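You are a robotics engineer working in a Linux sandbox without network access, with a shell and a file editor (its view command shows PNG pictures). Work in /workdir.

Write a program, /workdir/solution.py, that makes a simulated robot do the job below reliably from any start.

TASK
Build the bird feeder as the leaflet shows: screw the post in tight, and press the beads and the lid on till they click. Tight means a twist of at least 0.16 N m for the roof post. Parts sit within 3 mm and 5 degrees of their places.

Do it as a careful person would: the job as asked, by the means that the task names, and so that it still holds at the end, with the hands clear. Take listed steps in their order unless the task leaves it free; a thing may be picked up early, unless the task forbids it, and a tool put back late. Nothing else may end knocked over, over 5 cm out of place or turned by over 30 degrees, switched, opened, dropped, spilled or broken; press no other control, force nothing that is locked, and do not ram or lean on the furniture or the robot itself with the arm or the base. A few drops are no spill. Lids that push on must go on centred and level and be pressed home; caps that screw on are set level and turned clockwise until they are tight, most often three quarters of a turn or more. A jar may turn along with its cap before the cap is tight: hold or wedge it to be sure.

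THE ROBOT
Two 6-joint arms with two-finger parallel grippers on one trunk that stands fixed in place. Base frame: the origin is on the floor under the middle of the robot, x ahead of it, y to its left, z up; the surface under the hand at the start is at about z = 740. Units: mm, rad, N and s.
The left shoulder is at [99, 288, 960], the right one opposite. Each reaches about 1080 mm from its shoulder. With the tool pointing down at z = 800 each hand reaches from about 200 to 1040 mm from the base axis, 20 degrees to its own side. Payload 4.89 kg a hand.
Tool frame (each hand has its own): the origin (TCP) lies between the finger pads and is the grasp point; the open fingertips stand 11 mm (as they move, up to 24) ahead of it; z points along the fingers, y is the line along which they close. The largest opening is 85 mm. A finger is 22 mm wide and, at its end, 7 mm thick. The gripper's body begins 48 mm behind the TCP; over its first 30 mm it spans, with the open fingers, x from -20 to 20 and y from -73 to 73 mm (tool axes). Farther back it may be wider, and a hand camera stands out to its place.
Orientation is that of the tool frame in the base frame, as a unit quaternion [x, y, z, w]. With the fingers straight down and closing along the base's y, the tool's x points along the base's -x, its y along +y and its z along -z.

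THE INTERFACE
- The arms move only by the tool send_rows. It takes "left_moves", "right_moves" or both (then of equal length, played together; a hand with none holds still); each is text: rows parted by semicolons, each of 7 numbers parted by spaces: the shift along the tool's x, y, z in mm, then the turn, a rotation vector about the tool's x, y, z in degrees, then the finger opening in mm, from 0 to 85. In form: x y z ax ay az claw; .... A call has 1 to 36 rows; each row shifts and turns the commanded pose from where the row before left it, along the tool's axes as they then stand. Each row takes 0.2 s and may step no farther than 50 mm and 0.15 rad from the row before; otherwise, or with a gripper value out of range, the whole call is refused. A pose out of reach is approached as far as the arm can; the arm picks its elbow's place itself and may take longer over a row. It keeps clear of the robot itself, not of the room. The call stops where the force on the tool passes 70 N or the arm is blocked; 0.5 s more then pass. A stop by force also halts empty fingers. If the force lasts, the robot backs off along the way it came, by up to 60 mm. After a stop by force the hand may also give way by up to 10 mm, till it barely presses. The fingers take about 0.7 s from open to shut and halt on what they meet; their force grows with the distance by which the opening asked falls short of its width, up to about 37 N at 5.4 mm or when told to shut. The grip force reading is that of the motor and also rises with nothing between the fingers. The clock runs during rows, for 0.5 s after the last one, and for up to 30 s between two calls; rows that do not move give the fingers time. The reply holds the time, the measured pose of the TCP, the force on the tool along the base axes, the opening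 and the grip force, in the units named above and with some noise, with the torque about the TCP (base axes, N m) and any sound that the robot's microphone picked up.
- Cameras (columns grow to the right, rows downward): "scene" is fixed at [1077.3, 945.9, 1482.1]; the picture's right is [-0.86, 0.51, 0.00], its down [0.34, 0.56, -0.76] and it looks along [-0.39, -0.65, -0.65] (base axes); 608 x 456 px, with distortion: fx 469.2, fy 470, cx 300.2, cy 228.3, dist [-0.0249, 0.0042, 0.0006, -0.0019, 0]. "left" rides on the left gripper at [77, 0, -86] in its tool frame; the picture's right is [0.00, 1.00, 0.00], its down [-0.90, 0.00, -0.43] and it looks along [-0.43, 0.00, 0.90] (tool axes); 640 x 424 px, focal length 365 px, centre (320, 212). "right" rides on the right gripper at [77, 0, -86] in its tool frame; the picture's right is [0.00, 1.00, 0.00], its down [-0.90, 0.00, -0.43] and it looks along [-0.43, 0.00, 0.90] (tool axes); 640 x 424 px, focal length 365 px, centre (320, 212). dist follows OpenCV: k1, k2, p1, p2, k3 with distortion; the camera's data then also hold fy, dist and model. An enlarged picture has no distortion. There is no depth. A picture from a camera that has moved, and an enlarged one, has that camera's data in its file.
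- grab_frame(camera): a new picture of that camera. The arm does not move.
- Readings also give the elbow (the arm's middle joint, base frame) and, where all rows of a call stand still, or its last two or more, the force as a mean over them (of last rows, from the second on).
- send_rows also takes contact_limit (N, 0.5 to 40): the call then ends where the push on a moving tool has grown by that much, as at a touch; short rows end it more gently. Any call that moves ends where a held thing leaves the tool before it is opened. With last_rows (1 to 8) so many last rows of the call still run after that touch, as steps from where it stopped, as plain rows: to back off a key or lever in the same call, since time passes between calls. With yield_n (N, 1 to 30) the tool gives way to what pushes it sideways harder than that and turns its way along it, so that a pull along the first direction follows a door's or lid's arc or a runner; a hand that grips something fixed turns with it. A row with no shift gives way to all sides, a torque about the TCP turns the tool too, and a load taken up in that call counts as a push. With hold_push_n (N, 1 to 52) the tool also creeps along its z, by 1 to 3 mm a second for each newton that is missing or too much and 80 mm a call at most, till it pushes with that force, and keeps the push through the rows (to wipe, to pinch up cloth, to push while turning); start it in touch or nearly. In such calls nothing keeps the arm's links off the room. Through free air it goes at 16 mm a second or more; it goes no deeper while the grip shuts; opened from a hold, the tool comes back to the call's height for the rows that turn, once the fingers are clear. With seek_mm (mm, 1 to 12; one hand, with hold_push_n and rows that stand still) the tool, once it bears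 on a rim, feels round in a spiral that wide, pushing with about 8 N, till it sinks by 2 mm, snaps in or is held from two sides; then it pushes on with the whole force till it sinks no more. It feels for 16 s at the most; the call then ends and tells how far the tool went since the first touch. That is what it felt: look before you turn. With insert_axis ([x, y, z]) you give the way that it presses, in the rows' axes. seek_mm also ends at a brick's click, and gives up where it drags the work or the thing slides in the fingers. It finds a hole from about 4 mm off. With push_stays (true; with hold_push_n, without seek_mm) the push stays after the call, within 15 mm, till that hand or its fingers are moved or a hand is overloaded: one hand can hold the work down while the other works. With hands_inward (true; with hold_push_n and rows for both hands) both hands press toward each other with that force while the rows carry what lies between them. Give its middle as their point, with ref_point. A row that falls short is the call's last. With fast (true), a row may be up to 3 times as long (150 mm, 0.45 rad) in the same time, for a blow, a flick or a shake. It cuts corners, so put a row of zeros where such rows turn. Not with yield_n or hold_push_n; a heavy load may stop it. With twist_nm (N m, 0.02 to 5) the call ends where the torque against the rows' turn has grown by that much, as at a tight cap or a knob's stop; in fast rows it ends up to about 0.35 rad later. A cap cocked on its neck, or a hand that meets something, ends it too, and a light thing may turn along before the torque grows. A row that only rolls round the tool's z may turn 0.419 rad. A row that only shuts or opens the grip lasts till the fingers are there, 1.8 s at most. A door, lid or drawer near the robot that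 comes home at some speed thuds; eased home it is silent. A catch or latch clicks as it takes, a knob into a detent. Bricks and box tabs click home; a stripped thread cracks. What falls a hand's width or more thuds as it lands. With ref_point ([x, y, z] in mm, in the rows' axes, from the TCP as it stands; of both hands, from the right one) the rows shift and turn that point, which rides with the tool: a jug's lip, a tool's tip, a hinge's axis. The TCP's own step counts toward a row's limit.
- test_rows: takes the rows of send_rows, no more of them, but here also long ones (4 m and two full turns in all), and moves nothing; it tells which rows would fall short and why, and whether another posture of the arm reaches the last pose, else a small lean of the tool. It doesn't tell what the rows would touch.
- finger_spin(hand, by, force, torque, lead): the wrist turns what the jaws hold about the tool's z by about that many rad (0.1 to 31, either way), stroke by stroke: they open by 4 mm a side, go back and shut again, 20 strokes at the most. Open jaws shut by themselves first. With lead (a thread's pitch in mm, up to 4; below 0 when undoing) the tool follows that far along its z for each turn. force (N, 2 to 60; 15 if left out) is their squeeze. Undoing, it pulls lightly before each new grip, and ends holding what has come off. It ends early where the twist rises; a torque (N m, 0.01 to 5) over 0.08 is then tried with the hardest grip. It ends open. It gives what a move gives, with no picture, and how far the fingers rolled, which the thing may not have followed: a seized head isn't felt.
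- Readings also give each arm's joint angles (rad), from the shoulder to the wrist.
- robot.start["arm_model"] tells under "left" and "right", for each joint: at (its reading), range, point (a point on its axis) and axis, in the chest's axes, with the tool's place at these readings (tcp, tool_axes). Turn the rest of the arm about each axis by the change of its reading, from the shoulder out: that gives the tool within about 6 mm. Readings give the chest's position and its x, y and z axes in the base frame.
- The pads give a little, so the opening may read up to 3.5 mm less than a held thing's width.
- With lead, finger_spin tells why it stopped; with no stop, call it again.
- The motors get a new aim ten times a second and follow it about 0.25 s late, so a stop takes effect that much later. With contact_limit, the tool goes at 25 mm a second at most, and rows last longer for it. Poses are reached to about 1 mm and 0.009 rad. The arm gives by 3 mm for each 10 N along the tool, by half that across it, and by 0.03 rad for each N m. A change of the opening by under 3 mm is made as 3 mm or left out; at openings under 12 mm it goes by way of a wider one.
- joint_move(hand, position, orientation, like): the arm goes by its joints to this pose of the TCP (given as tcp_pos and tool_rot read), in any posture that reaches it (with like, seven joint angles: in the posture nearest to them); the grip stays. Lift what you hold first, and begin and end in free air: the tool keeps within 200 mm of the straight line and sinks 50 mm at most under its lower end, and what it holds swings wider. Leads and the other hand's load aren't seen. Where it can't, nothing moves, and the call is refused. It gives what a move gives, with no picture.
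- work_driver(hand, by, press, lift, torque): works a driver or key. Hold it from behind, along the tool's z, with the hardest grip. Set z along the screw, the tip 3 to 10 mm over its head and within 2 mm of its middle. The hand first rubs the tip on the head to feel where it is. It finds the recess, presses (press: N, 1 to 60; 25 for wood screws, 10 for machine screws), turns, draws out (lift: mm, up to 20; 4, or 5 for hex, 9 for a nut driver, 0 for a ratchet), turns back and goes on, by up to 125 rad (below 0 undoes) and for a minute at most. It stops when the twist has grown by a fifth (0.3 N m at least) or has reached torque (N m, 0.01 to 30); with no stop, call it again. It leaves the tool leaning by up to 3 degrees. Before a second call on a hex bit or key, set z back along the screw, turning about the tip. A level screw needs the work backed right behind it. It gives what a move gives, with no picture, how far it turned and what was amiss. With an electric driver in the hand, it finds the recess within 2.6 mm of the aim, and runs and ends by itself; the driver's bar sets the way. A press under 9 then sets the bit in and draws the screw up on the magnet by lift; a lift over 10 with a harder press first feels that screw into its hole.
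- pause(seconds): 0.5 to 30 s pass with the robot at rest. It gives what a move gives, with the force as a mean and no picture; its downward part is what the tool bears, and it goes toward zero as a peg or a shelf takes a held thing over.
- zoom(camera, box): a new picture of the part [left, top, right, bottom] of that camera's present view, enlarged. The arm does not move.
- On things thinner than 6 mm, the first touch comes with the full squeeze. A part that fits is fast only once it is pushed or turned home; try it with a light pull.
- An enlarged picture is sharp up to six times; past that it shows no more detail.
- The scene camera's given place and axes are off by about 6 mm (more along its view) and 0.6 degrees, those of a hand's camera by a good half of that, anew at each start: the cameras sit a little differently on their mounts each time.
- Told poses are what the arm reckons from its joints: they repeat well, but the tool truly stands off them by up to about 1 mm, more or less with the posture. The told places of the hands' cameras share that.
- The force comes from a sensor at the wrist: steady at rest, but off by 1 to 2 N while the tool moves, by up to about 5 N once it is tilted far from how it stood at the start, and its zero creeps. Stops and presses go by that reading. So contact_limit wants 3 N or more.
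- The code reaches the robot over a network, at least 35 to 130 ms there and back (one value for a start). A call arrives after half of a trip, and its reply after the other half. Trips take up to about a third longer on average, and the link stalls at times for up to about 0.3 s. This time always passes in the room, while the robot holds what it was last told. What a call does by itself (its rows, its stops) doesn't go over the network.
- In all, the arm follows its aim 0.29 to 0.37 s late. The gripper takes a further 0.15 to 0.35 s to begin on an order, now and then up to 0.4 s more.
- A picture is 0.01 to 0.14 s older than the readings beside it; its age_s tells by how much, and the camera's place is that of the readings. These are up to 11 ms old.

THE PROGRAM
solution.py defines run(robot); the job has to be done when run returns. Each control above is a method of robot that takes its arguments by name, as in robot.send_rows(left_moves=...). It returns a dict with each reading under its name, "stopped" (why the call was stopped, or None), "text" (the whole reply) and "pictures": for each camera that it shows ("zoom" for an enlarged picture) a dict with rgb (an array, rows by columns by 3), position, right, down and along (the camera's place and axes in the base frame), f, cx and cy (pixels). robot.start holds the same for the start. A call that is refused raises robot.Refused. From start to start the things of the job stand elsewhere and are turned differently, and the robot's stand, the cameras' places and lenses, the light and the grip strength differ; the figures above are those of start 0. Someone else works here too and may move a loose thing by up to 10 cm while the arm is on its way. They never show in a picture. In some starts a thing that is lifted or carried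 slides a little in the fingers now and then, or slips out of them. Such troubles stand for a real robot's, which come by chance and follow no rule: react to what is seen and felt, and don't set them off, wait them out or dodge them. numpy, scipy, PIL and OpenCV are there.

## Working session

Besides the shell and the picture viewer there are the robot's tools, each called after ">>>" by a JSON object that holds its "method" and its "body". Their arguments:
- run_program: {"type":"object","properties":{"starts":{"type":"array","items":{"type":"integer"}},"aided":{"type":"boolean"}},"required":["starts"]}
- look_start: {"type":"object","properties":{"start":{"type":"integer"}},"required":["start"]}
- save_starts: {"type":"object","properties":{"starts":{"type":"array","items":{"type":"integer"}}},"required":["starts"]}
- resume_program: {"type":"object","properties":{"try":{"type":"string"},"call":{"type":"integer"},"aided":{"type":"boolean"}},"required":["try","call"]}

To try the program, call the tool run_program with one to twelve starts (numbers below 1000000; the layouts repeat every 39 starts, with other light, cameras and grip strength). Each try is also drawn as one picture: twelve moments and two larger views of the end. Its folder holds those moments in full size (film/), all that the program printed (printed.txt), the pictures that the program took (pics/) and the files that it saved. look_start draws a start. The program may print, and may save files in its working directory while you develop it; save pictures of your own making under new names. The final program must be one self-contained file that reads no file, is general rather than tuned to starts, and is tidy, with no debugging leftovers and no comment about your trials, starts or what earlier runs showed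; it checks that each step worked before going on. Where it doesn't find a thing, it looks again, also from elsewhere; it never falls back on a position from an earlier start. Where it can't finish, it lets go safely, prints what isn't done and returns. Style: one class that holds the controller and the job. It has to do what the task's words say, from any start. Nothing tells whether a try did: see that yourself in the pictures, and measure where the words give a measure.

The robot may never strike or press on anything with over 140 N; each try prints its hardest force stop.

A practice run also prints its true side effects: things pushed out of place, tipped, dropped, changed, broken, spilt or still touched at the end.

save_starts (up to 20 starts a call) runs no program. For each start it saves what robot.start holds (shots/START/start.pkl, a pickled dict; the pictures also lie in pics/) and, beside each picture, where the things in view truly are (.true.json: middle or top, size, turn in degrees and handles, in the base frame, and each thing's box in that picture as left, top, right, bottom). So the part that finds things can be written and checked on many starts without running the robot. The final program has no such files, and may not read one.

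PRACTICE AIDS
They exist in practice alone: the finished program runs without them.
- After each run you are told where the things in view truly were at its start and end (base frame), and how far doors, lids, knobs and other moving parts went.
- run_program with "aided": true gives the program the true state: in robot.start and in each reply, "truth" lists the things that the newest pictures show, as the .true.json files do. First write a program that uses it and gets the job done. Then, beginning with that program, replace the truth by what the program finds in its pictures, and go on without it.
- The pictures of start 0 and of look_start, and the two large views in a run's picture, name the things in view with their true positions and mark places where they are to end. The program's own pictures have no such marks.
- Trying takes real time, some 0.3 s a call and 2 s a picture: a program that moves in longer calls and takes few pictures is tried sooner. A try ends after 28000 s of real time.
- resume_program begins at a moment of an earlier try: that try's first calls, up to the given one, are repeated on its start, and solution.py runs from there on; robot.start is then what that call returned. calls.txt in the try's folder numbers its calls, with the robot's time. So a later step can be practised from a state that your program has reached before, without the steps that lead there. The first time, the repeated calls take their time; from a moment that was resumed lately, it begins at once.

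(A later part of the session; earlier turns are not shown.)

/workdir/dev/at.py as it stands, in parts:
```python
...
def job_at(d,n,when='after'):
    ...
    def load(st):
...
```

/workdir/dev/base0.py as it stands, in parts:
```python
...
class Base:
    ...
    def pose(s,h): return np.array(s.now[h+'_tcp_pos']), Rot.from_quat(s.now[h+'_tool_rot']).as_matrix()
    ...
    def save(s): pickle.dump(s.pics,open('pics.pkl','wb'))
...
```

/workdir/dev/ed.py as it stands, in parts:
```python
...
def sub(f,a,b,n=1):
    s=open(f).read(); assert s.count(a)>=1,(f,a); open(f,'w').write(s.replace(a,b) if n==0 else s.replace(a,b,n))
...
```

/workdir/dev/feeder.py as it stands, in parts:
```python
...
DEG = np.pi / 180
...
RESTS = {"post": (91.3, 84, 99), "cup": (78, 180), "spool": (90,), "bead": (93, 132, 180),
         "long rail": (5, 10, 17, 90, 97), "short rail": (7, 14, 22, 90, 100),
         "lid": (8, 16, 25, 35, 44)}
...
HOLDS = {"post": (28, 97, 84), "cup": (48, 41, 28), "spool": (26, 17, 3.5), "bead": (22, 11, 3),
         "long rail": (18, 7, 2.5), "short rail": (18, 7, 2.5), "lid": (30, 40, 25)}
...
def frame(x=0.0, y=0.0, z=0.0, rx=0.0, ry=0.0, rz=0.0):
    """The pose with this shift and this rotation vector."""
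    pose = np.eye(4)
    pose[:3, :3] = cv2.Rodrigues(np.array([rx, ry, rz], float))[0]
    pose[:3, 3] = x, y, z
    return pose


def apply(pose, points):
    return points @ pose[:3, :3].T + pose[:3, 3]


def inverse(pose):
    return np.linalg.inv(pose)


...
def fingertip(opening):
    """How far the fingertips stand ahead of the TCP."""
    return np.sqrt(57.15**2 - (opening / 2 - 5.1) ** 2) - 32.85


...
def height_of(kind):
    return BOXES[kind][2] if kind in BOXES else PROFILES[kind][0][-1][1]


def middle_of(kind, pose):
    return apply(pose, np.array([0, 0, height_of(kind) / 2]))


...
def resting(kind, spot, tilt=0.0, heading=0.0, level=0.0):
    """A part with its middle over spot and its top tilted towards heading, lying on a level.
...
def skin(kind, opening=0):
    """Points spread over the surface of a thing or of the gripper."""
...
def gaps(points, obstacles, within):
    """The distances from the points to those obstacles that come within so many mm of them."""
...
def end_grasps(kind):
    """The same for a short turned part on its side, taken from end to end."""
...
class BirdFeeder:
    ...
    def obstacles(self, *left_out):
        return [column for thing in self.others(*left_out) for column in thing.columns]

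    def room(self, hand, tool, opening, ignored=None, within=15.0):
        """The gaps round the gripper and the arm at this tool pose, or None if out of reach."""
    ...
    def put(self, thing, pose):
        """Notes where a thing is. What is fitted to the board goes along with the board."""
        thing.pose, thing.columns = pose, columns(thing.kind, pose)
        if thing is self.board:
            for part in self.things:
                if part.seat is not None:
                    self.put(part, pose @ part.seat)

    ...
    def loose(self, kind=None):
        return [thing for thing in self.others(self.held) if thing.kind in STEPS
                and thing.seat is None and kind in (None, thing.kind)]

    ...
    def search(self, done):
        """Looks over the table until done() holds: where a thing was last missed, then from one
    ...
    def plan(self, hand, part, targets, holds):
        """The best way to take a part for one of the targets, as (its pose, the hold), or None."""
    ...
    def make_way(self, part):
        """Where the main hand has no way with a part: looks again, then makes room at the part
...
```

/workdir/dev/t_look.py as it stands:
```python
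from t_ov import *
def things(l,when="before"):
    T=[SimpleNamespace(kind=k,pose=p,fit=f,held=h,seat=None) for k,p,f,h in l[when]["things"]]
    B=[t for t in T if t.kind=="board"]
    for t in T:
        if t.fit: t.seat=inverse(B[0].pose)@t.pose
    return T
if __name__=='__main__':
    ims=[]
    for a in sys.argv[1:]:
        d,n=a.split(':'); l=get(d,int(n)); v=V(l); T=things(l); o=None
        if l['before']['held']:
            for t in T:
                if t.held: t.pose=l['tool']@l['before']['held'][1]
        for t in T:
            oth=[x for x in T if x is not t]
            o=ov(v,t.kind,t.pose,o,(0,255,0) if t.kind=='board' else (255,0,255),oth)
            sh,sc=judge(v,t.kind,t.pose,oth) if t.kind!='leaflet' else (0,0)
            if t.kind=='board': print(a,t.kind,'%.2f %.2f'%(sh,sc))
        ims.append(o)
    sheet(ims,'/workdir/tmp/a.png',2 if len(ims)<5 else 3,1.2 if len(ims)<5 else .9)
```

```bash
cd /workdir; sed -n 290,560p src/p4_work.py
```

```text
                if helps:
                    return frame(*way * length)
        return None

    def pull_board(self, part, lengths):
        """Slides the board nearer by its post, for a part's sake. None if that is no help."""
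        shift = self.helpful_pull(part, lengths) if self.fitted("post") else None
        if shift is None:
            return None
        post, opening = self.fitted("post")[0], HOLDS["post"][0] + PLAY
        chosen = self.plan(self.main, post, [shift @ post.pose], grasps("post", LEANS))
        if chosen is None:
            return None
        on_board = inverse(self.board.pose) @ chosen[0] @ chosen[1]
        self.use(self.main)
        self.opening[self.hand] = opening
        if not self.travel(raised(self.board.pose @ on_board, HOVER)):
            return False
        self.observe(self.look())
        if distance(self.tool, self.board.pose @ on_board) < 3 and not self.lower(HOVER, 4, 6):
            self.fingers(0)
            start = self.tool
            self.move(shift @ start, 4, contact_limit=15)
            self.put(self.board, frame(*(self.tool - start)[:2, 3]) @ self.board.pose)
            self.fingers(opening)
        self.rise(HOVER)
        self.observe(self.look())
        return True

    def clear_round(self, centre):
        """Moves away a part that stands close to a thing. None if there is none to move."""
        near = [(gaps(apply(part.pose, skin(part.kind)), centre.columns, 60).min(), part)
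                for part in self.loose() if part is not centre and not part.moved]
        return first_answer(partial(self.rearrange, part)
                            for gap, part in sorted(near, key=lambda pair: pair[0]) if gap < 60)

    def make_way(self, part):
        """Where the main hand has no way with a part: looks again, then makes room at the part
        or at its seat, whichever lacks it."""
        if not part.failures and upright(part.pose):
            for thing in (self.board, part):
                self.overlook(thing.pose[:3, 3], away=330)
            return False
        if self.can_seat(part):
            return first_answer(partial(remedy, part)
                                for remedy in (self.rearrange, self.clear_round, self.nudge))
        return first_answer([partial(self.pull_board, part, (30, 45)),
                             partial(self.clear_round, self.board),
                             partial(self.pull_board, part, (80, 120))])

    # ------------------------------------------------------------ fitting

    def lookout(self, over):
        """The tool pose at or near this one that shows most of the board past the held part."""
        part, options, best = self.held, [], (-np.inf, None)
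        sides, across = (0, 90, -90, 160, -160, 230, -230), over[:3, 1]
        for back, side, up in product((0, 120, 240), sides, (0, 35, 70)):
            tool = frame(*across * side + np.cross([0, 0, back], across)) @ raised(over, up)
            cost = (np.linalg.norm([back, side, up]) + distance(tool, self.tool) / 4) / 2000
            options.append((cost, 18 if back or side else 0, tool))
        for cost, room, tool in sorted(options, key=lambda option: option[0]):
            if best[0] < 1.25 - cost and self.elbow_room(tool) > room:
                self.put(part, tool @ part.in_hand)
                view = imagined_view(tool, self.reading("opening"))
                share = lines_in(view, "board", self.board.pose, self.others(self.board))[1]
                merit = min(share, 0.25) + (share > 0.12) - cost
                best = max(best, (merit, tool), key=lambda option: option[0])
        return best[1]

    def take_aim(self, seat, above):
        """Brings the held part over its seat, and measures both the part and the board."""
        part = self.held
        for _ in range(4):
            before = self.board.pose
            tool = self.lookout(raised(before @ seat @ inverse(part.in_hand), above))
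            if tool is None:
                return False
            arrived = self.travel(tool)
            if not self.well_held():
                return False
            measured = arrived and self.measure_hold()
            if not among(self.board, self.observe(self.look())):
                self.overlook(before[:3, 3], away=350)
            elif measured and np.abs(self.board.pose - before)[:2, 3].max() < 12:
                over = raised(self.board.pose @ seat @ inverse(part.in_hand), above)
                return distance(over, self.tool) < 20 or self.travel(over)
        return False

    def set_on(self, part):
        """Lowers the held part onto a free seat as far as it goes by itself. Returns that seat."""
        seats = self.free_seats(part.kind)
        strain, pose = self.easiest(self.hand, part, seats, inverse(part.in_hand))
        if strain == np.inf:
            return None
        seat = inverse(self.board.pose) @ pose
        entry, short = ENTRY[part.kind]
        drop = entry - seat[2, 3]
        for _ in range(4):
            if not self.take_aim(seat, drop + 12):
                return None
            goal = self.board.pose @ seat @ inverse(part.in_hand)
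            self.settle(raised(goal, drop + 3))
            heights = np.r_[drop + 2:drop - 4:-1, drop - 4:short + 7:-3, short + 5:short - 9:-1]
            left = self.tool[2, 3] - goal[2, 3]
            for force in (4, 10, None):
                if force is None:
                    self.send([self.tool] * 2, hold_push_n=10, seek_mm=4,
                              insert_axis=(-self.tool[2, :3]).tolist())
                else:
                    self.send([raised(self.tool, height - left) for height in heights
                               if height < left], contact_limit=force)
                if not self.still_held():
                    return None
                left = self.tool[2, 3] - goal[2, 3]
                if left < short - 5:
                    break
                if left < short + 2.5:
                    return seat
            self.rise(drop + 8 + goal[2, 3] - self.tool[2, 3])
        return None

    def twist(self, axis):
        """The torque on the tool about an upright axis; it grows against a clockwise turn."""
        lever = (self.tool[:3, 3] - axis[:3, 3]) / 1000
        return (self.reading("torque") + np.cross(lever, self.reading("ft_force")))[2]

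    def bear_down(self, force):
        for _ in range(3):
            missing = force - self.reading("ft_force")[2]
            if missing > 2:
                self.move(raised(self.tool, -0.35 * missing), 1.0)

    def swings(self, axis, step, limit):
        """Tool poses ever further round an upright axis, for as long as the arm can follow."""
        poses = []
        while len(poses) * abs(step) < limit:
            pose = shifted(self.tool, axis, [0, 0, 0, 0, 0, step * (len(poses) + 1)])
            found = self.room(self.hand, pose, 40)
            if found is None or found.min() < 4:
                break
            poses.append(pose)
        return poses

    def screw_in(self, post):
        """Turns the post clockwise till it is tight. A push keeps the board from turning along."""
        axis, level = frame(*middle_of("post", self.tool @ post.in_hand)), self.tool[2, 3]
        turned, zero = 0.0, self.twist(axis)
        while turned < 16 * np.pi and self.still_held():
            self.bear_down(8)
            stroke = self.swings(axis, -0.08, 2 * np.pi)[:-6] or [self.tool]
            if self.send([raised(pose, -0.08 * LEAD * k) for k, pose in enumerate(stroke)],
                         twist_nm=0.08):
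                turned += 0.08 * max(len(stroke), 10)
            else:
                turned += 1
                self.bear_down(10)
                for _ in range(14):
                    self.send(self.swings(axis, -2.5 * DEG, 2 * DEG) * 2 or [self.tool])
                    if self.twist(axis) - zero > TIGHT:
                        return True
            self.fingers(HOLDS["post"][0] + PLAY)
            self.move(raised(self.tool, level - min(turned * LEAD, 5) - self.tool[2, 3]))
            self.send(self.swings(axis, 0.13, 2 * np.pi) or [self.tool])
            zero = self.twist(axis)
            self.fingers(0)
        return False

    def press_home(self, part):
        """Presses on a part with the shut fingertips till it clicks."""
        top = apply(part.pose, np.array([0, 0, height_of(part.kind) + ENTRY[part.kind][1]]))
        leans, yaws = np.arange(0, 41, 10) * DEG, np.arange(-180, 180, 15) * DEG
        tools = [(lean, pointing(top, yaw, lean) @ frame(x=-9.5 * (lean > 0), z=-fingertip(0)))
                 for lean, yaw in product(leans, yaws)]
        costs = [6 * lean + self.strain(self.hand, tool, 0, part, 30) for lean, tool in tools]
        if min(costs) == np.inf:
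            return False
        on_board = inverse(self.board.pose) @ tools[int(np.argmin(costs))][1]
        for force in (24, 32, 40):
            self.travel(raised(self.board.pose @ on_board, 30))
            self.fingers(0)
            self.observe(self.look())
            self.settle(raised(self.board.pose @ on_board, 4))
            self.lower(10 + 0.3 * force, force=force)
            self.rise(35)
            if "snap" in self.heard:
                return True
        return False

    def in_place(self, part):
        """Looks whether a part sits where it was fitted."""
        view = self.look()
        self.observe(view)
        others = self.others(part)
        pose = refine([view], part.kind, part.pose, frame(*middle_of(part.kind, part.pose)),
                      [2, 2, 1, 0, 0, 0.01 * (part.kind in BOXES)], others, (5, 3, 2))[0]
        share, score = judge(view, part.kind, pose, others)
        return share < 0.2 or (score > 0.8 * GOOD_FIT[part.kind] and distance(pose, part.pose) < 3)

    def mount_part(self, part):
        """Takes one part from the table to its seat. None if the main hand can't do that."""
        kind = part.kind
        if not upright(part.pose):
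            return None
        holding = self.fetch(self.main, part, lambda: self.free_seats(kind), grasps(kind, LEANS))
        if not holding:
            return holding
        self.heard = ""
        seat = self.set_on(part)
        if seat is None:
            return False
        loose = kind == "post" and not self.screw_in(part)
        if not self.still_held():
            self.rise(HOVER)
            return False
        self.let_go(self.board.pose @ seat, max(ENTRY[kind][0] - seat[2, 3] + 15, HOVER))
        if loose:
            raise RuntimeError("the post does not get tight")
        part.seat = seat
        if not self.in_place(part) or (kind in ("bead", "lid") and not self.press_home(part)):
            self.forget(part)
            return False
        return True

    def put_away(self):
        """Leaves whatever the hand still holds on the table."""
        if self.still_held():
            part = self.held
            self.put(part, self.tool @ part.in_hand)
            self.set_down(self.standing_poses(part, self.free_spots(part, self.hand)))
        if self.still_held():
            self.lower(self.tool[2, 3] - TABLE, 4)
            self.fingers(self.reading("opening") + PLAY)
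            self.lose_held()
            self.rise(HOVER)

    def do_step(self, kind):
        for _ in range(len(STEPS[kind]) + 12):
            if not self.free_seats(kind):
                break
            if not self.search(lambda: kind not in self.missing() or self.find_fallen(kind)):
                raise RuntimeError(f"a {kind} is not to be seen")
            part = min(self.loose(kind),
                       key=lambda thing: (thing.failures, distance(thing.pose, self.board.pose)))
            if part.doubted and not self.examine(kind, middle_of(kind, part.pose), part):
                continue
            done = self.mount_part(part)
            if not (self.make_way(part) if done is None else done):
                self.put_away()
                part.failures, part.doubted = part.failures + 1, True
        if self.free_seats(kind):
            raise RuntimeError(f"a {kind} could not be fitted")

    def build(self):
        try:
            self.get_bearings()
            for kind in STEPS:
                self.do_step(kind)
            self.park()
        except (RuntimeError, self.robot.Refused) as trouble:
            self.put_away()
            undone = [kind for kind in STEPS if len(self.fitted(kind)) < len(STEPS[kind])]
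            print(f"Stopped: {trouble}. Not fitted: {', '.join(undone)}.")
        else:
            print("The bird feeder is built.")


def run(robot):
    BirdFeeder(robot).build()
```

```bash
cd /workdir; cat dev/at.py; cat dev/t_gap.py; ls runs/036_start26 | head; sed -n 1,200p src/p2_vision.py | grep -n "^def " ; grep -n "^def " src/p2_vision.py; tail -30 runs/036_start26/printed.txt | cut -c1-260
```

```text
"""job_at(run, n): the controller as it stood after look n of that run, with the present code"""
from t_look import *
def job_at(d,n,when='after'):
    start,calls=pickle.load(open(f'/workdir/runs/{d}/calls.pkl','rb'))
    L=extract(d); l=[l for l in L if l['n']<=n][-1]
    j=BirdFeeder(SimpleNamespace(start=start))
    for _,_,r in calls[:n]:
        if 'left_tcp_pos' in r: j.now.update(r)
    def load(st):
        j.things=[]
        for k,p,f,h in st['things']:
            t=j.add(k,p,0.5,SimpleNamespace(eye=np.zeros(3)))
            if k=='board': j.board=t
            if k=='leaflet': j.leaflet=t
            t.f=f
            if h: j.held=t; t.in_hand=st['held'][1]
        for t in j.things:
            if t.f: t.seat=inverse(j.board.pose)@t.pose
    first=([x for x in L if x['by']=='calibrate'] or [[x for x,y in zip(L,L[1:]) if y['mount'].any()][0]])[0]
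    load(first['before']); j.held=None
    j.worktop=np.vstack([apply(t.pose,pieces(t.kind)[0])[:,:2] for t in j.things if t.kind not in ('post','lid','leaflet')])
    load(l[when]); j.hand=l['hand']; j.main=first['hand']; j.calibrated={j.main}; j.mount[j.hand]=l['mount']
    return j
from at import *
d=sys.argv[1]
for n in map(int,sys.argv[2:]):
    j=job_at(d,n); tool=j.tool; op=int(j.reading('opening')); print(n,j.hand,tool.round(2).tolist(),'joints',j.reading('joint angles'))
    for k,piece in enumerate(pieces('gripper',op)):
        pts=apply(tool,piece); print('  piece',k,'zmin %.0f'%(pts[:,2].min()-TABLE),'at',pts[pts[:,2].argmin()].round())
    sk=apply(tool,skin('gripper',op)); arm=arm_at(j.hand,joints_for(j.hand,tool))[1]; print(arm.round())
    for t in j.things:
        g=gaps(sk,t.columns,40).min(); a=gaps(arm,t.columns,120).min()
        if g<40 or a<120: print('  ',t.kind,t.pose[:3,3].round(),'grip %.1f arm %.1f'%(g,a))
calls.pkl
calls.txt
film
film.png
log.txt
pics
printed.txt
solution.py
states.pkl
18:def white_balance(rgb):
26:def make_view(picture, tool, opening, white, mount):
39:def remount(view, mount):
46:def imagined_view(tool, opening):
53:def project(view, points):
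58:def sight(view, pixels):
63:def on_level(view, pixels, height):
69:def pixel_size(view, point):
73:def sample(image, pixels):
79:def visible(view, points, others):
91:def behind(thing, point, eye):
98:def among(thing, things):
102:def coloured(view, kind):
110:def ring(x, y, z, radius, count):
116:def edge(start, end, count):
122:def turned_outline(profile, rings, eye):
148:def outline(kind, eye):
176:def lines_in(view, kind, pose, others):
195:def trace(view, lines, poses):
18:def white_balance(rgb):
26:def make_view(picture, tool, opening, white, mount):
39:def remount(view, mount):
46:def imagined_view(tool, opening):
53:def project(view, points):
58:def sight(view, pixels):
63:def on_level(view, pixels, height):
69:def pixel_size(view, point):
73:def sample(image, pixels):
79:def visible(view, points, others):
91:def behind(thing, point, eye):
98:def among(thing, things):
102:def coloured(view, kind):
110:def ring(x, y, z, radius, count):
116:def edge(start, end, count):
122:def turned_outline(profile, rings, eye):
148:def outline(kind, eye):
176:def lines_in(view, kind, pose, others):
195:def trace(view, lines, poses):
203:def support(view, lines, poses, blur=1.0):
218:def nearest_edges(view, lines, pose, reach):
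233:def shifted(pose, pivot, change):
238:def sweep(views, kind, pose, pivot, spread, others, branches=1):
271:def refine(views, kind, pose, pivot, doubt, others, reaches=(3, 2), mount=None):
306:def judge(view, kind, pose, others, colour=0.25):
328:def locate(view, kind, pose, slack, others):
341:def locate_held(view, kind, pose, grip):
361:def patches(view, kind, height, least):
373:def peaks(image, size, least):
379:def guesses(view):
426:def silhouette(view, solids, margin):
435:def strays(view, kind, others):
450:def clues(view, kind, others):
463:def rough_poses(views, kind, point, levels, others):
483:def identify(views, kind, poses, others):
503:def landmarks(view):
510:def triangulate(first, second):
527:def fit_leaflet(cloud, views):
555:def grasps(kind, leans):
568:def side_grasps(kind, slants):
585:def end_grasps(kind):
595:def like_poses(kind, pose):
Stopped: a bead could not be fitted. Not fitted: bead, lid.
```

```bash
cd /workdir; grep -n "def like_poses" -A75 src/p2_vision.py src/p1_geometry.py | cut -d- -f3- | head -130; cat build.py; cat dev/harness.py
```

```text
src/p2_vision.py:595:def like_poses(kind, pose):
    """The poses that look the same as this one and leave the fingers' line level."""
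    count = 24 if kind in PROFILES and not on_side(pose) else 2
    return [pose @ frame(rz=2 * np.pi * k / count) for k in range(count)]
import sys
s=''.join(open(f'/workdir/src/{n}.py').read() for n in ('p1_geometry','p2_vision','p3_job','p4_work'))
open('/workdir/dev/feeder.py','w').write(s)
if 'final' not in sys.argv:
    s+='''

def run(robot):
    import sys; sys.path.insert(0,'/workdir/dev')
    import harness
    harness.instrument(globals(),robot)[1]()
'''
open('/workdir/solution.py','w').write(s)
import pickle, time, traceback, functools, os
import numpy as np
def fmt(v):
    if isinstance(v,np.ndarray) and v.shape==(4,4):
        t=np.degrees(np.arccos(np.clip(v[2,2],-1,1)))
        return '<%.1f %.1f %.1f y%.1f t%.1f>'%(*v[:3,3],np.degrees(np.arctan2(v[1,1],v[0,1]))-90,t)
    if isinstance(v,np.ndarray): return str(v.round(2).tolist()) if v.size<12 else 'arr'
    if hasattr(v,'kind'): return v.kind+fmt(v.pose)
    if isinstance(v,(list,tuple)): return '['+','.join(fmt(x) for x in v)+']' if len(v)<4 else '[%d]'%len(v)
    if isinstance(v,(float,np.floating)): return '%.2f'%v
    if hasattr(v,'camera'): return 'view'
    if callable(v): return 'f'
    return str(v)
class Rec:
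    def __init__(s,robot,log):
        s.r=robot; s.start=robot.start; s.Refused=robot.Refused; s.calls=[]; s.log=log
    def __getattr__(s,n):
        def f(**kw):
            r=getattr(s.r,n)(**kw); s.calls.append((n,kw,r))
            if 'time' in r and n=='send_rows':
                h='left' if 'left_moves' in kw else 'right'
                ex=[l for l in r['text'].split('\n') if not l.startswith(('left_','right_','chest','time')) and 'joints allow' not in l]
                s.log('#%d %s t%.0f n%d %s p%s F%s T%s o%.1f %s'%(len(s.calls),h[0],r['time'],kw[h+'_moves'].count(';')+1,{k:v for k,v in kw.items() if 'moves' not in k} or '',r[h+'_tcp_pos'],r[h+'_ft_force'],r[h+'_torque'][2],r[h+'_opening'],' | '.join(ex)[:400]))
            else: s.log('#%d %s'%(len(s.calls),n))
            return r
        return f
class Replay:
    class Refused(Exception): pass
        s.start,s.calls=pickle.load(open(path,'rb')); s.i=0
        p=path.replace('calls.pkl','resumed.pkl'); s.state=pickle.load(open(p,'rb')) if os.path.exists(p) else None
    def __getattr__(s,n):
        def f(**kw):
            if s.i>=len(s.calls): raise SystemExit('end of record')
            m,k,r=s.calls[s.i]; s.i+=1
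            if m!=n or set(k)!=set(kw): raise SystemExit('diverged at %d: %s %s'%(s.i,m,n))
            return r
        return f
TRACED='clear_round pull_board helpful_pull can_seat tip_over nudge examine find_fallen get_bearings search overlook calibrate do_step mount_part fetch plan rearrange set_down set_on take_aim measure_hold screw_in press_home in_place put_away make_way lose_held add forget park'.split()
def instrument(G,robot,logname='log.txt',save=True):
    f=open(logname,'w'); depth=[0]
    def log(*a): print(' '*depth[0]+' '.join(map(str,a)),file=f,flush=True)
    C=G['BirdFeeder']; rec=Rec(robot,log)
    class D(C): pass
    def wrap(n):
        m=getattr(C,n)
        def g(self,*a,**k):
            log('>'+n,*[fmt(x) for x in a]); depth[0]+=1; t=time.process_time()
            before=self.held.in_hand.copy() if n=='measure_hold' else None
            try: r=m(self,*a,**k)
            finally: depth[0]-=1
            ex=''
            if n=='measure_hold':
                d=self.held.in_hand; ex='%s d%s rot%s'%(self.held.kind,(d[:3,3]-before[:3,3]).round(2).tolist(),np.degrees(G['turn_of'](d@np.linalg.inv(before))).round(1).tolist())
            if n=='calibrate': ex=fmt(self.mount[self.hand]*[1,1,1,57.3,57.3,57.3,100])+fmt(a[0])
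            if n=='examine' and r:
                p=a[2] if len(a)>2 and a[2] else self.things[-1]; ex='#%d %s %s t%.0f'%(len(rec.calls),p.kind,G['middle_of'](p.kind,p.pose).round().astype(int).tolist(),np.degrees(np.arccos(min(p.pose[2,2],1))))
            if n in('take_aim','in_place'): ex=fmt(self.board)
            if n=='get_bearings': ex='\n'.join([' ']+['   T '+fmt(t)+' %.2f'%t.blur for t in self.things])
            if n not in('add','forget','park','overlook'): log('<'+n,fmt(r),ex or '#%d'%len(rec.calls),'(%.1fs)'%(time.process_time()-t))
            return r
        setattr(D,n,g)
    for n in TRACED:
        if hasattr(C,n): wrap(n)
    L=[]
    def state(s): return dict(things=[(t.kind,t.pose.copy(),t.seat is not None,t is s.held) for t in s.things],held=s.held and (s.held.kind,s.held.in_hand.copy()))
    def view_of(s,p):
        import sys
        if L: L[-1]['after']=state(s)
        fr=sys._getframe(1)
        while fr.f_code.co_name in('look','look_closely'): fr=fr.f_back
        by=fr.f_code.co_name
        L.append(dict(n=len(rec.calls),picture=p,tool=s.tool,opening=s.reading('opening'),white=s.white[s.hand],mount=s.mount[s.hand].copy(),hand=s.hand,by=by,before=state(s)))
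        return C.view_of(s,p)
    D.view_of=view_of
    st=robot.state if isinstance(robot,Replay) else None
    if not isinstance(robot,Replay) and robot.start['time']>0:
        st=pickle.load(open('/workdir/tmp/resume.pkl','rb')); pickle.dump(st,open('resumed.pkl','wb'))
    if st:
        import types
        rec.start=dict(robot.start,pictures={h:dict(rgb=np.zeros((9,9,3),np.uint8)) for h in('left','right')})
    job=D(rec); job.log=log
    if st: job.__dict__.update(st); job.get_bearings=lambda:None
    if os.path.exists('/workdir/dev/hook.py'): exec(open('/workdir/dev/hook.py').read(),dict(G,job=job,D=D,C=C,log=log,robot=rec))
    def go():
        try: job.build()
        except Exception:
            import sys; log(traceback.format_exc()); sys.tracebacklimit=0; raise
        finally:
            log('END cpu %.0f'%time.process_time())
            if save:
                pickle.dump((robot.start,rec.calls),open('calls.pkl','wb'))
                L[-1]['after']=state(job)
                pickle.dump([{k:v for k,v in l.items() if k!='picture'} for l in L],open('states.pkl','wb'))
    return job,go
```

```bash
cd /workdir; sed -n 525,600p src/p2_vision.py; grep -n "#33[5-9]\|#34[0-9]\|#35[0-5]" runs/036_start26/log.txt | cut -c1-200 | head -40; ls runs/036_start26/pics | tail -60 | head -30
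```

```text
def fit_leaflet(cloud, views):
    """The leaflet's pose from points in space, and the share of its width that they cover."""
    height = cloud[:, 2] - TABLE
    cloud = cloud[(height > 30) & (height < LEAFLET_HEIGHT)]
    setback = (cloud[:, 2] - TABLE) * LEAFLET_SLOPE
    best = np.zeros(len(cloud), bool), 0.0, 0.0
    for heading in np.arange(0, 360) * DEG if len(cloud) else ():
        depth = cloud[:, :2] @ [np.cos(heading), np.sin(heading)] - setback
        ordered = np.sort(depth)
        start = ordered[(np.searchsorted(ordered, ordered + 10) - np.arange(len(depth))).argmax()]
        on_sheet = (depth >= start) & (depth < start + 10)
        if on_sheet.sum() > best[0].sum():
            best = on_sheet, heading, start + 5
    on_sheet, heading, depth = best
    if on_sheet.sum() < 25 or np.std(cloud[on_sheet, 2]) < 20:
        return None, 0.0
    left, right = np.percentile(cloud[on_sheet, :2] @ [-np.sin(heading), np.cos(heading)], [2, 98])
    pose = frame(rz=heading) @ frame(depth, (left + right) / 2, TABLE)
    slack = max(LEAFLET_WIDTH - (right - left), 30) / 2
    poses = np.array([pose @ frame(y=y) for y in np.arange(-slack, slack, 2)])
    shown = [(view, lines_in(view, "leaflet", pose, [])[0]) for view in views]
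    scores = sum((support(view, lines, poses, 3.0) * len(lines) for view, lines in shown
                  if len(lines)), np.zeros(len(poses)))
    return poses[scores.argmax()], (right - left) / LEAFLET_WIDTH


# ---------------------------------------------------------------- grasps

def grasps(kind, leans):
    """(cost, tool pose in the part's frame) of the ways to hold a part, the handiest first."""
    width, height, floor = HOLDS[kind]
    offsets = {"long rail": (0, 25, -25, 42, -42, 55, -55), "short rail": (0, 18, -18, 32, -32),
               "post": (0,)}
    found = []
    for lean, offset in product(np.array(leans) * DEG, offsets.get(kind, (0, 5, -5))):
        depth = (height - floor - 11 * abs(np.sin(lean))) / np.cos(lean)
        hold = pointing((offset, 0, height), 0, lean) @ frame(z=max(depth, -2) - fingertip(width))
        found.append((2 * lean**2 + abs(lean) + abs(offset) / (80 if kind in BOXES else 3), hold))
    return sorted(found, key=lambda grasp: grasp[0])


def side_grasps(kind, slants):
    """The same for a turned part that is to lie on its side before or after. The tool slants
    this far from the part's axis, either way round."""
    width, length = HOLDS[kind][0], height_of(kind)
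    height = {"post": HOLDS["post"][1], "cup": 30}.get(kind, length / 2)
    found = []
    for slant, side in product(np.array(slants) * DEG, (1, -1)):
        sine, cosine, spare = np.sin(slant), abs(np.cos(slant)), 1 + 1.5 * abs(np.cos(2 * slant))
        standing = height if slant < np.pi / 2 else length - height
        depth = min((min(width / 2, 22) - spare - 11 * cosine) / sine,
                    (standing - spare - 11 * sine) / max(cosine, 0.01) if cosine > 0.55 else 20)
        if depth > 2:
            hold = pointing((0, 0, height), 0, side * slant) @ frame(z=depth - fingertip(width))
            found.append((abs(slant - slants[0] * DEG) + 0.5 * (side < 0), hold))
    return sorted(found, key=lambda grasp: grasp[0])


def end_grasps(kind):
    """The same for a short turned part on its side, taken from end to end."""
    length = height_of(kind)
    if length > 50:
        return []
    ahead = frame(z=min(HOLDS[kind][0] / 2, 17) - 3 - fingertip(length))
    return [(3, frame(z=length / 2) @ frame(ry=np.pi / 2) @ frame(rz=turn) @ ahead)
            for turn in (np.pi / 2, -np.pi / 2)]


def like_poses(kind, pose):
    """The poses that look the same as this one and leave the fingers' line level."""
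    count = 24 if kind in PROFILES and not on_side(pose) else 2
    return [pose @ frame(rz=2 * np.pi * k / count) for k in range(count)]
714:   #335 grab_frame
715:   #336 l t919 n11 {'contact_limit': 6} p[301.7, 14.6, 767.2] F[-0.8, 0.9, 1.3] T0.0 o31.9 
716:   #337 l t920 n1  p[301.8, 14.6, 767.2] F[-1.0, 0.9, 1.3] T-0.01 o21.7 
717:   #338 l t922 n3  p[301.5, 15.0, 806.4] F[-0.5, 0.4, 0.5] T-0.01 o21.7 
718:  <fetch True #338 (1.0s)
721:    #339 l t927 n36  p[679.0, -6.9, 808.0] F[-1.0, 0.4, 0.5] T-0.01 o0.0 stopped in row 24 (left hand): the held thing left the tool; the commanded pose is now the measured one
724:    <lose_held None #339 (0.0s)
726:    <lose_held None #339 (0.0s)
728:  <set_on None #339 (0.5s)
729: <mount_part False #339 (1.5s)
732:  <lose_held None #339 (0.0s)
734:  <lose_held None #339 (0.0s)
735: <put_away None #339 (0.0s)
738:  <find_fallen False #339 (0.0s)
741:   #340 l t931 n15  p[553.0, 80.0, 1082.3] F[0.0, 0.8, 1.2] T-0.01 o85.1 
742:   #341 grab_frame
744: <search True #341 (1.2s)
747:  #342 l t936 n17  p[705.3, -71.9, 840.4] F[-0.5, 0.8, 1.4] T-0.02 o85.1 
748:  #343 zoom
749:  #344 l t941 n18  p[677.6, -114.8, 892.0] F[-0.2, 0.9, 0.7] T-0.02 o85.1 
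750:  #345 zoom
751:  #346 l t948 n28  p[738.4, -36.7, 891.8] F[-1.8, 0.8, 1.0] T0.06 o85.1 
752:  #347 zoom
753: <examine True #347 bead [713, -81, 751] t90 (8.3s)
755: <mount_part None #347 (0.0s)
758:  <can_seat True #347 (0.0s)
762:    <plan None #347 (0.0s)
763:   <fetch None #347 (0.0s)
766:    <plan None #347 (0.0s)
767:   <fetch None #347 (0.0s)
770:    <plan None #347 (0.0s)
771:   <fetch None #347 (0.0s)
774:    <plan None #347 (0.0s)
775:   <fetch None #347 (0.0s)
776:  <rearrange None #347 (6.6s)
778:  <clear_round None #347 (0.0s)
780:  <nudge False #347 (0.1s)
781: <make_way False #347 (6.8s)
783: <put_away None #347 (0.0s)
785: <search True #347 (0.0s)
406_zoom.json
406_zoom.png
408_zoom.json
408_zoom.png
410_zoom.json
410_zoom.png
413_zoom.json
413_zoom.png
415_zoom.json
415_zoom.png
417_zoom.json
417_zoom.png
419_zoom.json
419_zoom.png
421_zoom.json
421_zoom.png
423_zoom.json
423_zoom.png
426_zoom.json
426_zoom.png
428_zoom.json
428_zoom.png
430_zoom.json
430_zoom.png
432_zoom.json
432_zoom.png
434_zoom.json
434_zoom.png
436_zoom.json
436_zoom.png
```

```bash
cd /workdir/dev; cat > t_n.py <<'E'
from at import *
j=job_at('036_start26',347)
for t in j.things: print(t.kind,t.pose[:3,3].round(),t.pose[:3,0].round(2),t.pose[:3,2].round(2),t.seat is not None)
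b=j.loose('bead')[0]
print('gap',gaps(apply(b.pose,skin('bead')),j.leaflet.columns,40).min())
print(apply(inverse(j.leaflet.pose),middle_of('bead',b.pose)), (inverse(j.leaflet.pose)@b.pose)[:3,2])
E
python3 t_n.py
```

```text
board [718. 184. 740.] [0.71 0.71 0.  ] [0. 0. 1.] False
lid [929. 299. 740.] [1. 0. 0.] [0. 0. 1.] False
post [718. 184. 758.] [ 0.97 -0.26  0.  ] [0. 0. 1.] True
short rail [779. 244. 798.] [ 0.71 -0.71  0.  ] [0. 0. 1.] True
bead [740. 282. 810.] [ 0.71 -0.71  0.  ] [0. 0. 1.] True
cup [751. 216. 751.] [-0.26 -0.97  0.  ] [0. 0. 1.] True
short rail [658. 123. 798.] [ 0.71 -0.71  0.  ] [0. 0. 1.] True
spool [619. 162. 758.] [ 0.97 -0.26  0.  ] [0. 0. 1.] True
spool [697.  85. 758.] [ 0.5  -0.87  0.  ] [0. 0. 1.] True
cup [685. 151. 751.] [0.97 0.26 0.  ] [0. 0. 1.] True
bead [697.  85. 810.] [ 0.71 -0.71  0.  ] [0. 0. 1.] True
spool [740. 282. 758.] [ 0.26 -0.97  0.  ] [0. 0. 1.] True
leaflet [803.  -5. 740.] [ 0.69 -0.72  0.  ] [0. 0. 1.] False
bead [619. 162. 810.] [ 0.71 -0.71  0.  ] [0. 0. 1.] True
spool [817. 205. 758.] [ 0.87 -0.5   0.  ] [0. 0. 1.] True
long rail [757. 145. 786.] [0.71 0.71 0.  ] [0. 0. 1.] True
long rail [680. 222. 786.] [0.71 0.71 0.  ] [0. 0. 1.] True
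bead [721. -74. 751.] [ 0.  0. -1.] [-0.74 -0.67 -0.  ] False
gap 2.7095348898076566
[  -7.85081298 -116.80965638   11.01294673] [-0.02962382 -0.99955165 -0.00435038]
```

View /workdir/runs/036_start26/pics/345_zoom.png

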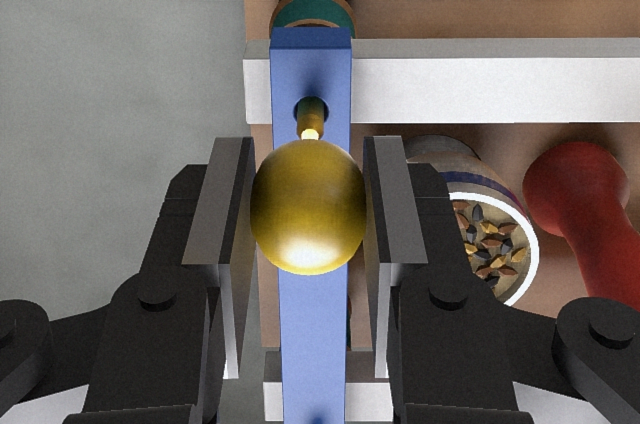

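```bash
cd /workdir; ls runs/036_start26/pics | grep -E "^34[0-9]"; ls shots/26/pics 2>/dev/null; python3 - <<'E'
import json,glob
for f in glob.glob('/workdir/shots/26/pics/*scene*.true.json'):
    for t in json.load(open(f)) if isinstance(json.load(open(f)),list) else json.load(open(f)).get('things',[]):
        print(t)
E
```

```text
345_zoom.json
345_zoom.png
346_left.json
346_left.png
```

```bash
cd /workdir; python3 - <<'E'
import pickle,numpy as np
from PIL import Image
s,c=pickle.load(open('runs/036_start26/calls.pkl','rb'))
ims=[list(c[n-1][2]['pictures'].values())[0]['rgb'] for n in (341,343,345,347)]
ims=[np.array(Image.fromarray(i).resize((640,424))) for i in ims]
Image.fromarray(np.vstack([np.hstack(ims[:2]),np.hstack(ims[2:])])).save('tmp/m26.png')
E
```

```text
(no output)
```

View /workdir/tmp/m26.png

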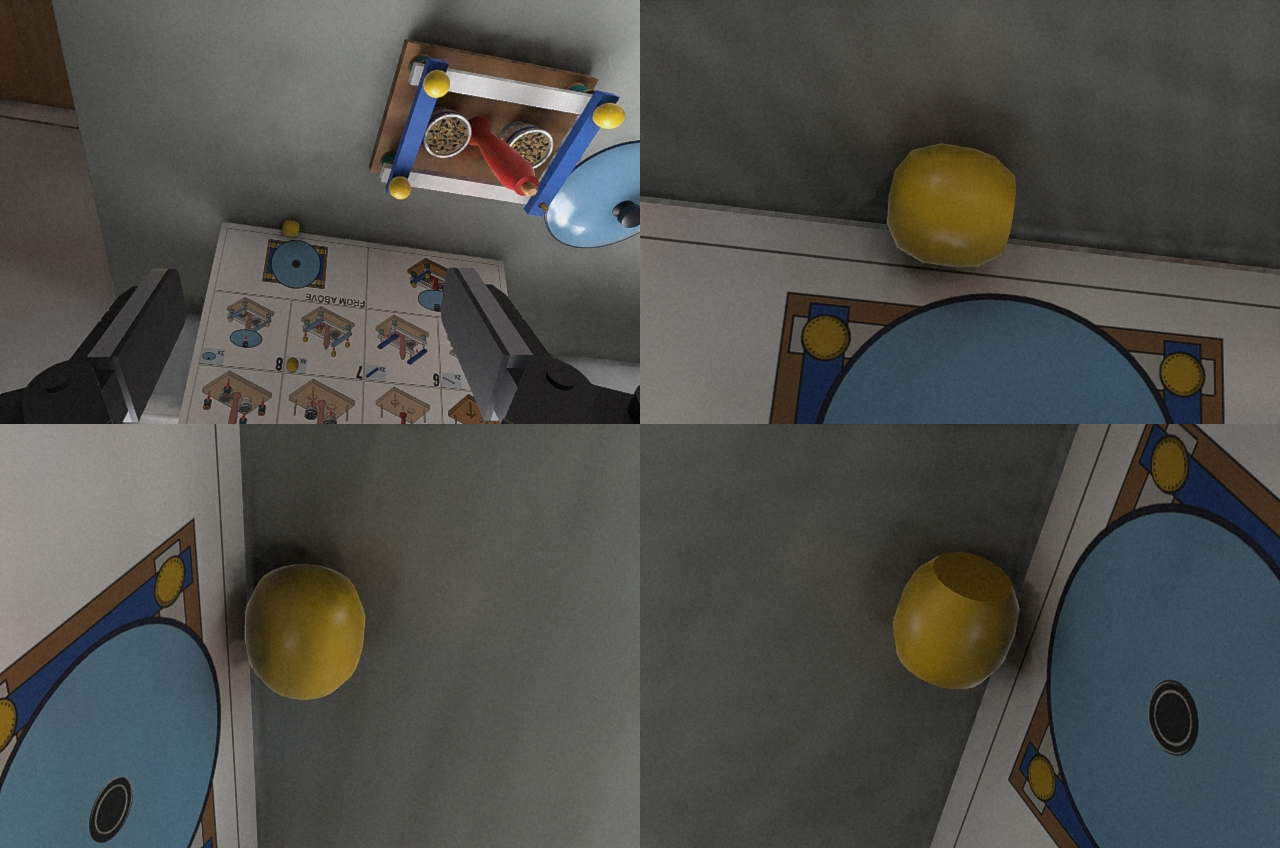

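```bash
cd /workdir/dev; cat > t_wedge.py <<'E'
"""parts lying against leaflet / board / lid: is there any remedy?"""
from at import *
import time, re
rng=np.random.default_rng(int(sys.argv[1])); N=int(sys.argv[2])
cases=[]
for d in ('036_start26','036_start20','036_start21','036_start22','036_start24','036_start25'):
    log=open(f'/workdir/runs/{d}/log.txt').read()
    for kind in ('cup','spool','bead'):
        i=log.index('>do_step '+kind); n=int(re.search(r'#(\d+) grab_frame',log[i:]).group(1))
        cases.append((d,kind,n))
jobs={}
class Found(Exception): pass
res=[]
for it in range(N):
    d,kind,n=cases[rng.integers(len(cases))]
    if kind=='cup' and rng.random()<.6: continue
    j=job_at(d,n); j.held=None
    part=j.loose(kind)[0]
    what=rng.choice(['leaflet','board','board','lid']); other=[t for t in j.things if t.kind==what][0]
    heading=rng.uniform(0,2*np.pi)
    if what=='leaflet':
        a=apply(other.pose,np.array([-60,rng.uniform(-200,200),0])); way=other.pose[:3,0]
    else:
        ang=rng.uniform(0,2*np.pi); way=-np.array([np.cos(ang),np.sin(ang),0]); a=other.pose[:3,3]-way*190
    if rng.random()<.5: heading=np.arctan2(way[1],way[0])+np.pi/2*rng.choice([1,-1])+rng.normal()*.15
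    for s in np.arange(0,190,.5):
        pose=resting(kind,a+way*s,RESTS[kind][0],heading)
        if gaps(apply(pose,skin(kind)),other.columns,5).min()<.6: break
    if gaps(apply(pose,skin(kind)),j.obstacles(part,other),5).min()<0: continue
    j.put(part,pose)
    def fetch(hand,p,targets,holds):
        c=j.plan(hand,p,targets(),holds)
        if c is not None: raise Found(('own' if p is part else 'other')+':%d'%len(holds))
    j.fetch=fetch
    def use(h): raise Found('nudge')
    j.use=use
    t=time.process_time()
    try: r=j.make_way(part)
    except Found as e: r=str(e)
    res.append((kind,what,r))
    print(d,kind,what,middle_of(kind,pose).round()[:2],'ang %.0f'%np.degrees(np.arcsin(abs(pose[:3,2]@way))),r,'%.1fs'%(time.process_time()-t),flush=True)
print(sum(r[2] in (None,False) for r in res),'of',len(res),'without remedy')
E
(python3 t_wedge.py 1 45 > ../tmp/w1.txt 2>&1 &  python3 t_wedge.py 2 45 > ../tmp/w2.txt 2>&1; wait); cat ../tmp/w1.txt ../tmp/w2.txt | cut -c5-
```

```text
start21 bead board [771. 220.] ang 20 False 11.2s
start20 spool board [754. 208.] ang 3 False 12.8s
start22 cup lid [918. 381.] ang 5 own:10 5.9s
start25 bead leaflet [719.   9.] ang 2 False 10.0s
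start24 spool board [845. 239.] ang 83 nudge 12.5s
start21 bead board [762. 229.] ang 48 False 11.0s
start20 bead leaflet [880. 244.] ang 5 False 10.9s
start24 spool lid [863. 425.] ang 1 other:21 13.3s
start26 spool lid [923. 396.] ang 30 nudge 13.3s
start24 cup board [780. 170.] ang 28 own:10 5.9s
start24 spool lid [983. 354.] ang 9 other:21 13.1s
start26 spool board [606. 204.] ang 0 nudge 11.9s
start25 cup board [657. 333.] ang 6 other:21 10.2s
start22 bead lid [805. 484.] ang 29 other:21 11.1s
start25 bead lid [1077.  421.] ang 66 other:21 11.1s
start25 spool board [717. 359.] ang 70 own:10 8.6s
start20 spool board [748. 402.] ang 4 other:21 14.6s
start22 spool leaflet [738. 109.] ang 3 other:21 15.7s
start22 bead lid [929. 391.] ang 3 other:21 11.2s
start25 cup leaflet [730.  28.] ang 2 own:10 5.5s
start20 spool leaflet [754. 146.] ang 4 False 13.0s
start22 spool board [673. 210.] ang 1 own:10 9.2s
start22 spool board [563. 354.] ang 5 nudge 14.0s
start20 bead leaflet [884. 249.] ang 60 False 10.8s
start25 bead board [635.  99.] ang 8 False 10.7s
start22 spool board [657. 420.] ang 0 other:21 16.5s
start20 spool lid [941. 420.] ang 81 own:12 2.9s
start25 spool leaflet [774.  66.] ang 8 False 13.8s
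start25 spool leaflet [768.  65.] ang 79 nudge 13.9s
start26 cup board [680. 283.] ang 6 other:21 11.9s
start25 spool leaflet [759.  58.] ang 49 nudge 13.3s
start25 bead board [554. 215.] ang 14 False 10.6s
start22 spool lid [895. 382.] ang 4 other:21 14.3s
f 33 without remedy
start20 spool board [624. 263.] ang 87 own:10 9.3s
start24 bead lid [939. 530.] ang 11 other:21 11.2s
start20 spool leaflet [845. 220.] ang 5 False 12.6s
start22 bead lid [931. 557.] ang 2 other:21 11.0s
start24 cup lid [1039.  398.] ang 15 False 9.7s
start25 bead leaflet [856. 142.] ang 85 False 11.1s
start22 spool board [487. 271.] ang 50 other:21 16.6s
start21 bead lid [1002.  333.] ang 73 other:21 11.8s
start26 spool lid [896. 212.] ang 11 other:21 13.4s
start22 cup leaflet [877. 263.] ang 59 own:10 6.3s
start21 spool board [592.  58.] ang 47 other:49 13.4s
start24 bead board [793. 374.] ang 16 False 10.0s
start22 spool leaflet [656.  32.] ang 21 other:49 13.2s
start22 bead board [720. 245.] ang 66 False 10.1s
start26 cup board [836. 158.] ang 3 other:35 9.5s
start24 bead board [757. 168.] ang 1 False 10.3s
start20 bead board [781. 348.] ang 71 own:6 2.6s
start24 bead board [858. 305.] ang 7 False 10.6s
start24 bead board [806. 361.] ang 7 False 10.6s
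start22 bead board [515. 239.] ang 37 False 10.0s
start26 spool board [616. 213.] ang 8 nudge 12.4s
start26 spool lid [955. 210.] ang 8 other:21 13.5s
start24 bead board [732. 381.] ang 29 False 11.0s
start21 cup lid [954. 298.] ang 11 other:21 10.9s
start26 bead board [593. 144.] ang 0 False 10.6s
start26 spool leaflet [712. -81.] ang 3 False 13.3s
start24 bead leaflet [781.  80.] ang 61 False 10.6s
start25 bead board [785. 280.] ang 4 False 11.2s
start22 cup board [633. 413.] ang 11 other:21 12.1s
start21 spool leaflet [858.  78.] ang 31 other:49 14.8s
start25 bead lid [906. 448.] ang 2 other:21 12.2s
start26 spool lid [831. 289.] ang 41 other:21 13.1s
start26 spool board [706.  41.] ang 26 other:35 13.1s
start24 bead leaflet [727.  32.] ang 29 False 10.1s
start21 spool lid [952. 300.] ang 9 other:21 14.4s
f 35 without remedy
```

```bash
cd /workdir/dev; cat ed.py; python3 - <<'E'
from ed import *
s=open(Vn).read()
a=s.index('def end_grasps'); b=s.index('def like_poses')
s=s[:a]+'''def pinches(kind):
    """The same for a short turned part on its side that is only to be moved: from end to end or
    across it, and askew, leaning or off its middle where there is little room."""
    length, found = height_of(kind), []
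    options = range(0, 360, 90), (0, 15, -15, 30, -30), (0, 20, -20), (0, 4, -4, 7, -7)
    for turn, skew, lean, offset in product(*options) if length < 50 else ():
        if abs(skew) * length < 700 and lean * offset <= 0:
            depth = min(HOLDS[kind][0] / 2, 17) - 3 - abs(offset) / 3 - abs(lean) / 6
            hold = (frame(z=length / 2, ry=np.pi / 2) @ frame(rz=(turn + skew) * DEG)
                    @ frame(ry=lean * DEG) @ frame(x=offset, z=depth - fingertip(length)))
            found.append((3 + abs(skew) / 10 + abs(lean) / 20 + abs(offset) / 4, hold))
    return sorted(found, key=lambda grasp: grasp[0])


'''+s[b:]
open(Vn,'w').write(s)
sub(W,'end_grasps(kind)','pinches(kind)')
E
cd ..; python3 build.py; cd dev; (python3 t_wedge.py 1 45 > ../tmp/w1.txt 2>&1 &  python3 t_wedge.py 2 45 > ../tmp/w2.txt 2>&1; wait); cat ../tmp/w1.txt ../tmp/w2.txt | cut -c5- | grep -v own:
```

```text
G,Vn,J,W=('/workdir/src/%s.py'%n for n in ('p1_geometry','p2_vision','p3_job','p4_work'))
def sub(f,a,b,n=1):
    s=open(f).read(); assert s.count(a)>=1,(f,a); open(f,'w').write(s.replace(a,b) if n==0 else s.replace(a,b,n))
def cut(f,a,b,new):
    s=open(f).read(); i=s.index(a); j=s.index(b,i); open(f,'w').write(s[:i]+new+s[j:])
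start24 spool lid [983. 354.] ang 9 other:21 13.8s
start25 bead lid [1077.  421.] ang 66 other:21 11.6s
 33 without remedy
start21 bead lid [1002.  333.] ang 73 other:21 11.3s
start26 spool lid [955. 210.] ang 8 other:21 13.9s
 35 without remedy
```

```bash
cd /workdir/dev; cat mkresume2.py; python3 mkresume2.py 036_start26 347 after; sed -n 345,350p ../runs/036_start26/calls.txt | cut -c1-150
```

```text
"""mkresume2.py RUN n [when]: stores the job's state after call n for resume_program"""
from at import *
j=job_at(sys.argv[1],int(sys.argv[2]),sys.argv[3] if len(sys.argv)>3 else 'after')
j.parked={h for h in MIRROR if h!=j.hand}; j.dropped=True
pickle.dump({k:v for k,v in j.__dict__.items() if k!='robot'},open('/workdir/tmp/resume.pkl','wb'))
print([(t.kind,t.seat is not None) for t in j.things])
[('board', False), ('lid', False), ('post', True), ('short rail', True), ('bead', True), ('cup', True), ('short rail', True), ('spool', True), ('spool', True), ('cup', True), ('bead', True), ('spool', True), ('leaflet', False), ('bead', True), ('spool', True), ('long rail', True), ('long rail', True), ('bead', False)]
345 941.1 s zoom
346 947.5 s send_rows
347 947.6 s zoom
348 966.9 s send_rows
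349 967.0 s zoom
350 971.4 s send_rows
```

>>> {"method": "resume_program", "body": {"try": "036_start26", "call": 347}}

```text
start 26: the program ran to its end; ended at 1180 s after 89 calls; force stops 0; side effects: none; picture: runs/037_start26/film.png
truly, at the start (base frame, mm): feeder board middle [719.0, 187.0, 780.0], turned 45.0 degrees; seed cup middle [558.0, 202.0, 763.0], turned -134.0 degrees; seed cup middle [908.0, 500.0, 763.0], turned -127.0 degrees; thread spool middle [590.0, 110.0, 754.0], turned -62.0 degrees; thread spool middle [628.0, 62.0, 754.0], turned 41.0 degrees; thread spool middle [407.0, 84.0, 754.0], turned -18.0 degrees; thread spool middle [421.0, -31.0, 754.0], turned 28.0 degrees; long rail middle [532.0, 65.0, 746.0], turned -48.0 degrees; long rail middle [540.0, -67.0, 746.0], turned 142.0 degrees; short rail middle [836.0, 97.0, 746.0], turned 50.0 degrees; short rail middle [524.0, -155.0, 746.0], turned 113.0 degrees; roof post middle [758.0, 414.0, 754.0], turned 179.0 degrees; wooden bead middle [642.0, 320.0, 751.0], turned -20.0 degrees; wooden bead middle [486.0, 217.0, 751.0], turned -166.0 degrees; wooden bead middle [302.0, 16.0, 751.0], turned 157.0 degrees; wooden bead middle [367.0, -53.0, 751.0], turned 36.0 degrees
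truly, at the end (base frame, mm): feeder board middle [719.0, 185.0, 780.0], turned 45.0 degrees; seed cup middle [686.0, 153.0, 774.0], turned -104.0 degrees; thread spool middle [620.0, 164.0, 772.0], turned -108.0 degrees; thread spool middle [698.0, 87.0, 772.0], turned -3.0 degrees; thread spool middle [740.0, 285.0, 772.0], turned -62.0 degrees; thread spool middle [818.0, 206.0, 772.0], turned 29.0 degrees; long rail middle [680.0, 224.0, 792.0], turned 45.0 degrees; long rail middle [758.0, 146.0, 792.0], turned -135.0 degrees; short rail middle [779.0, 245.0, 804.0], turned -45.0 degrees; short rail middle [659.0, 125.0, 804.0], turned 135.0 degrees; roof post middle [719.0, 185.0, 826.0], turned 147.0 degrees; wooden bead middle [740.0, 284.0, 821.0], turned -65.0 degrees; wooden bead middle [620.0, 164.0, 821.0], turned 164.0 degrees; wooden bead middle [818.0, 206.0, 821.0], turned 119.0 degrees; wooden bead middle [697.0, 86.0, 821.0], turned 35.0 degrees; pot lid middle [719.0, 185.0, 908.0], turned 42.0 degrees
The bird feeder is built.
```

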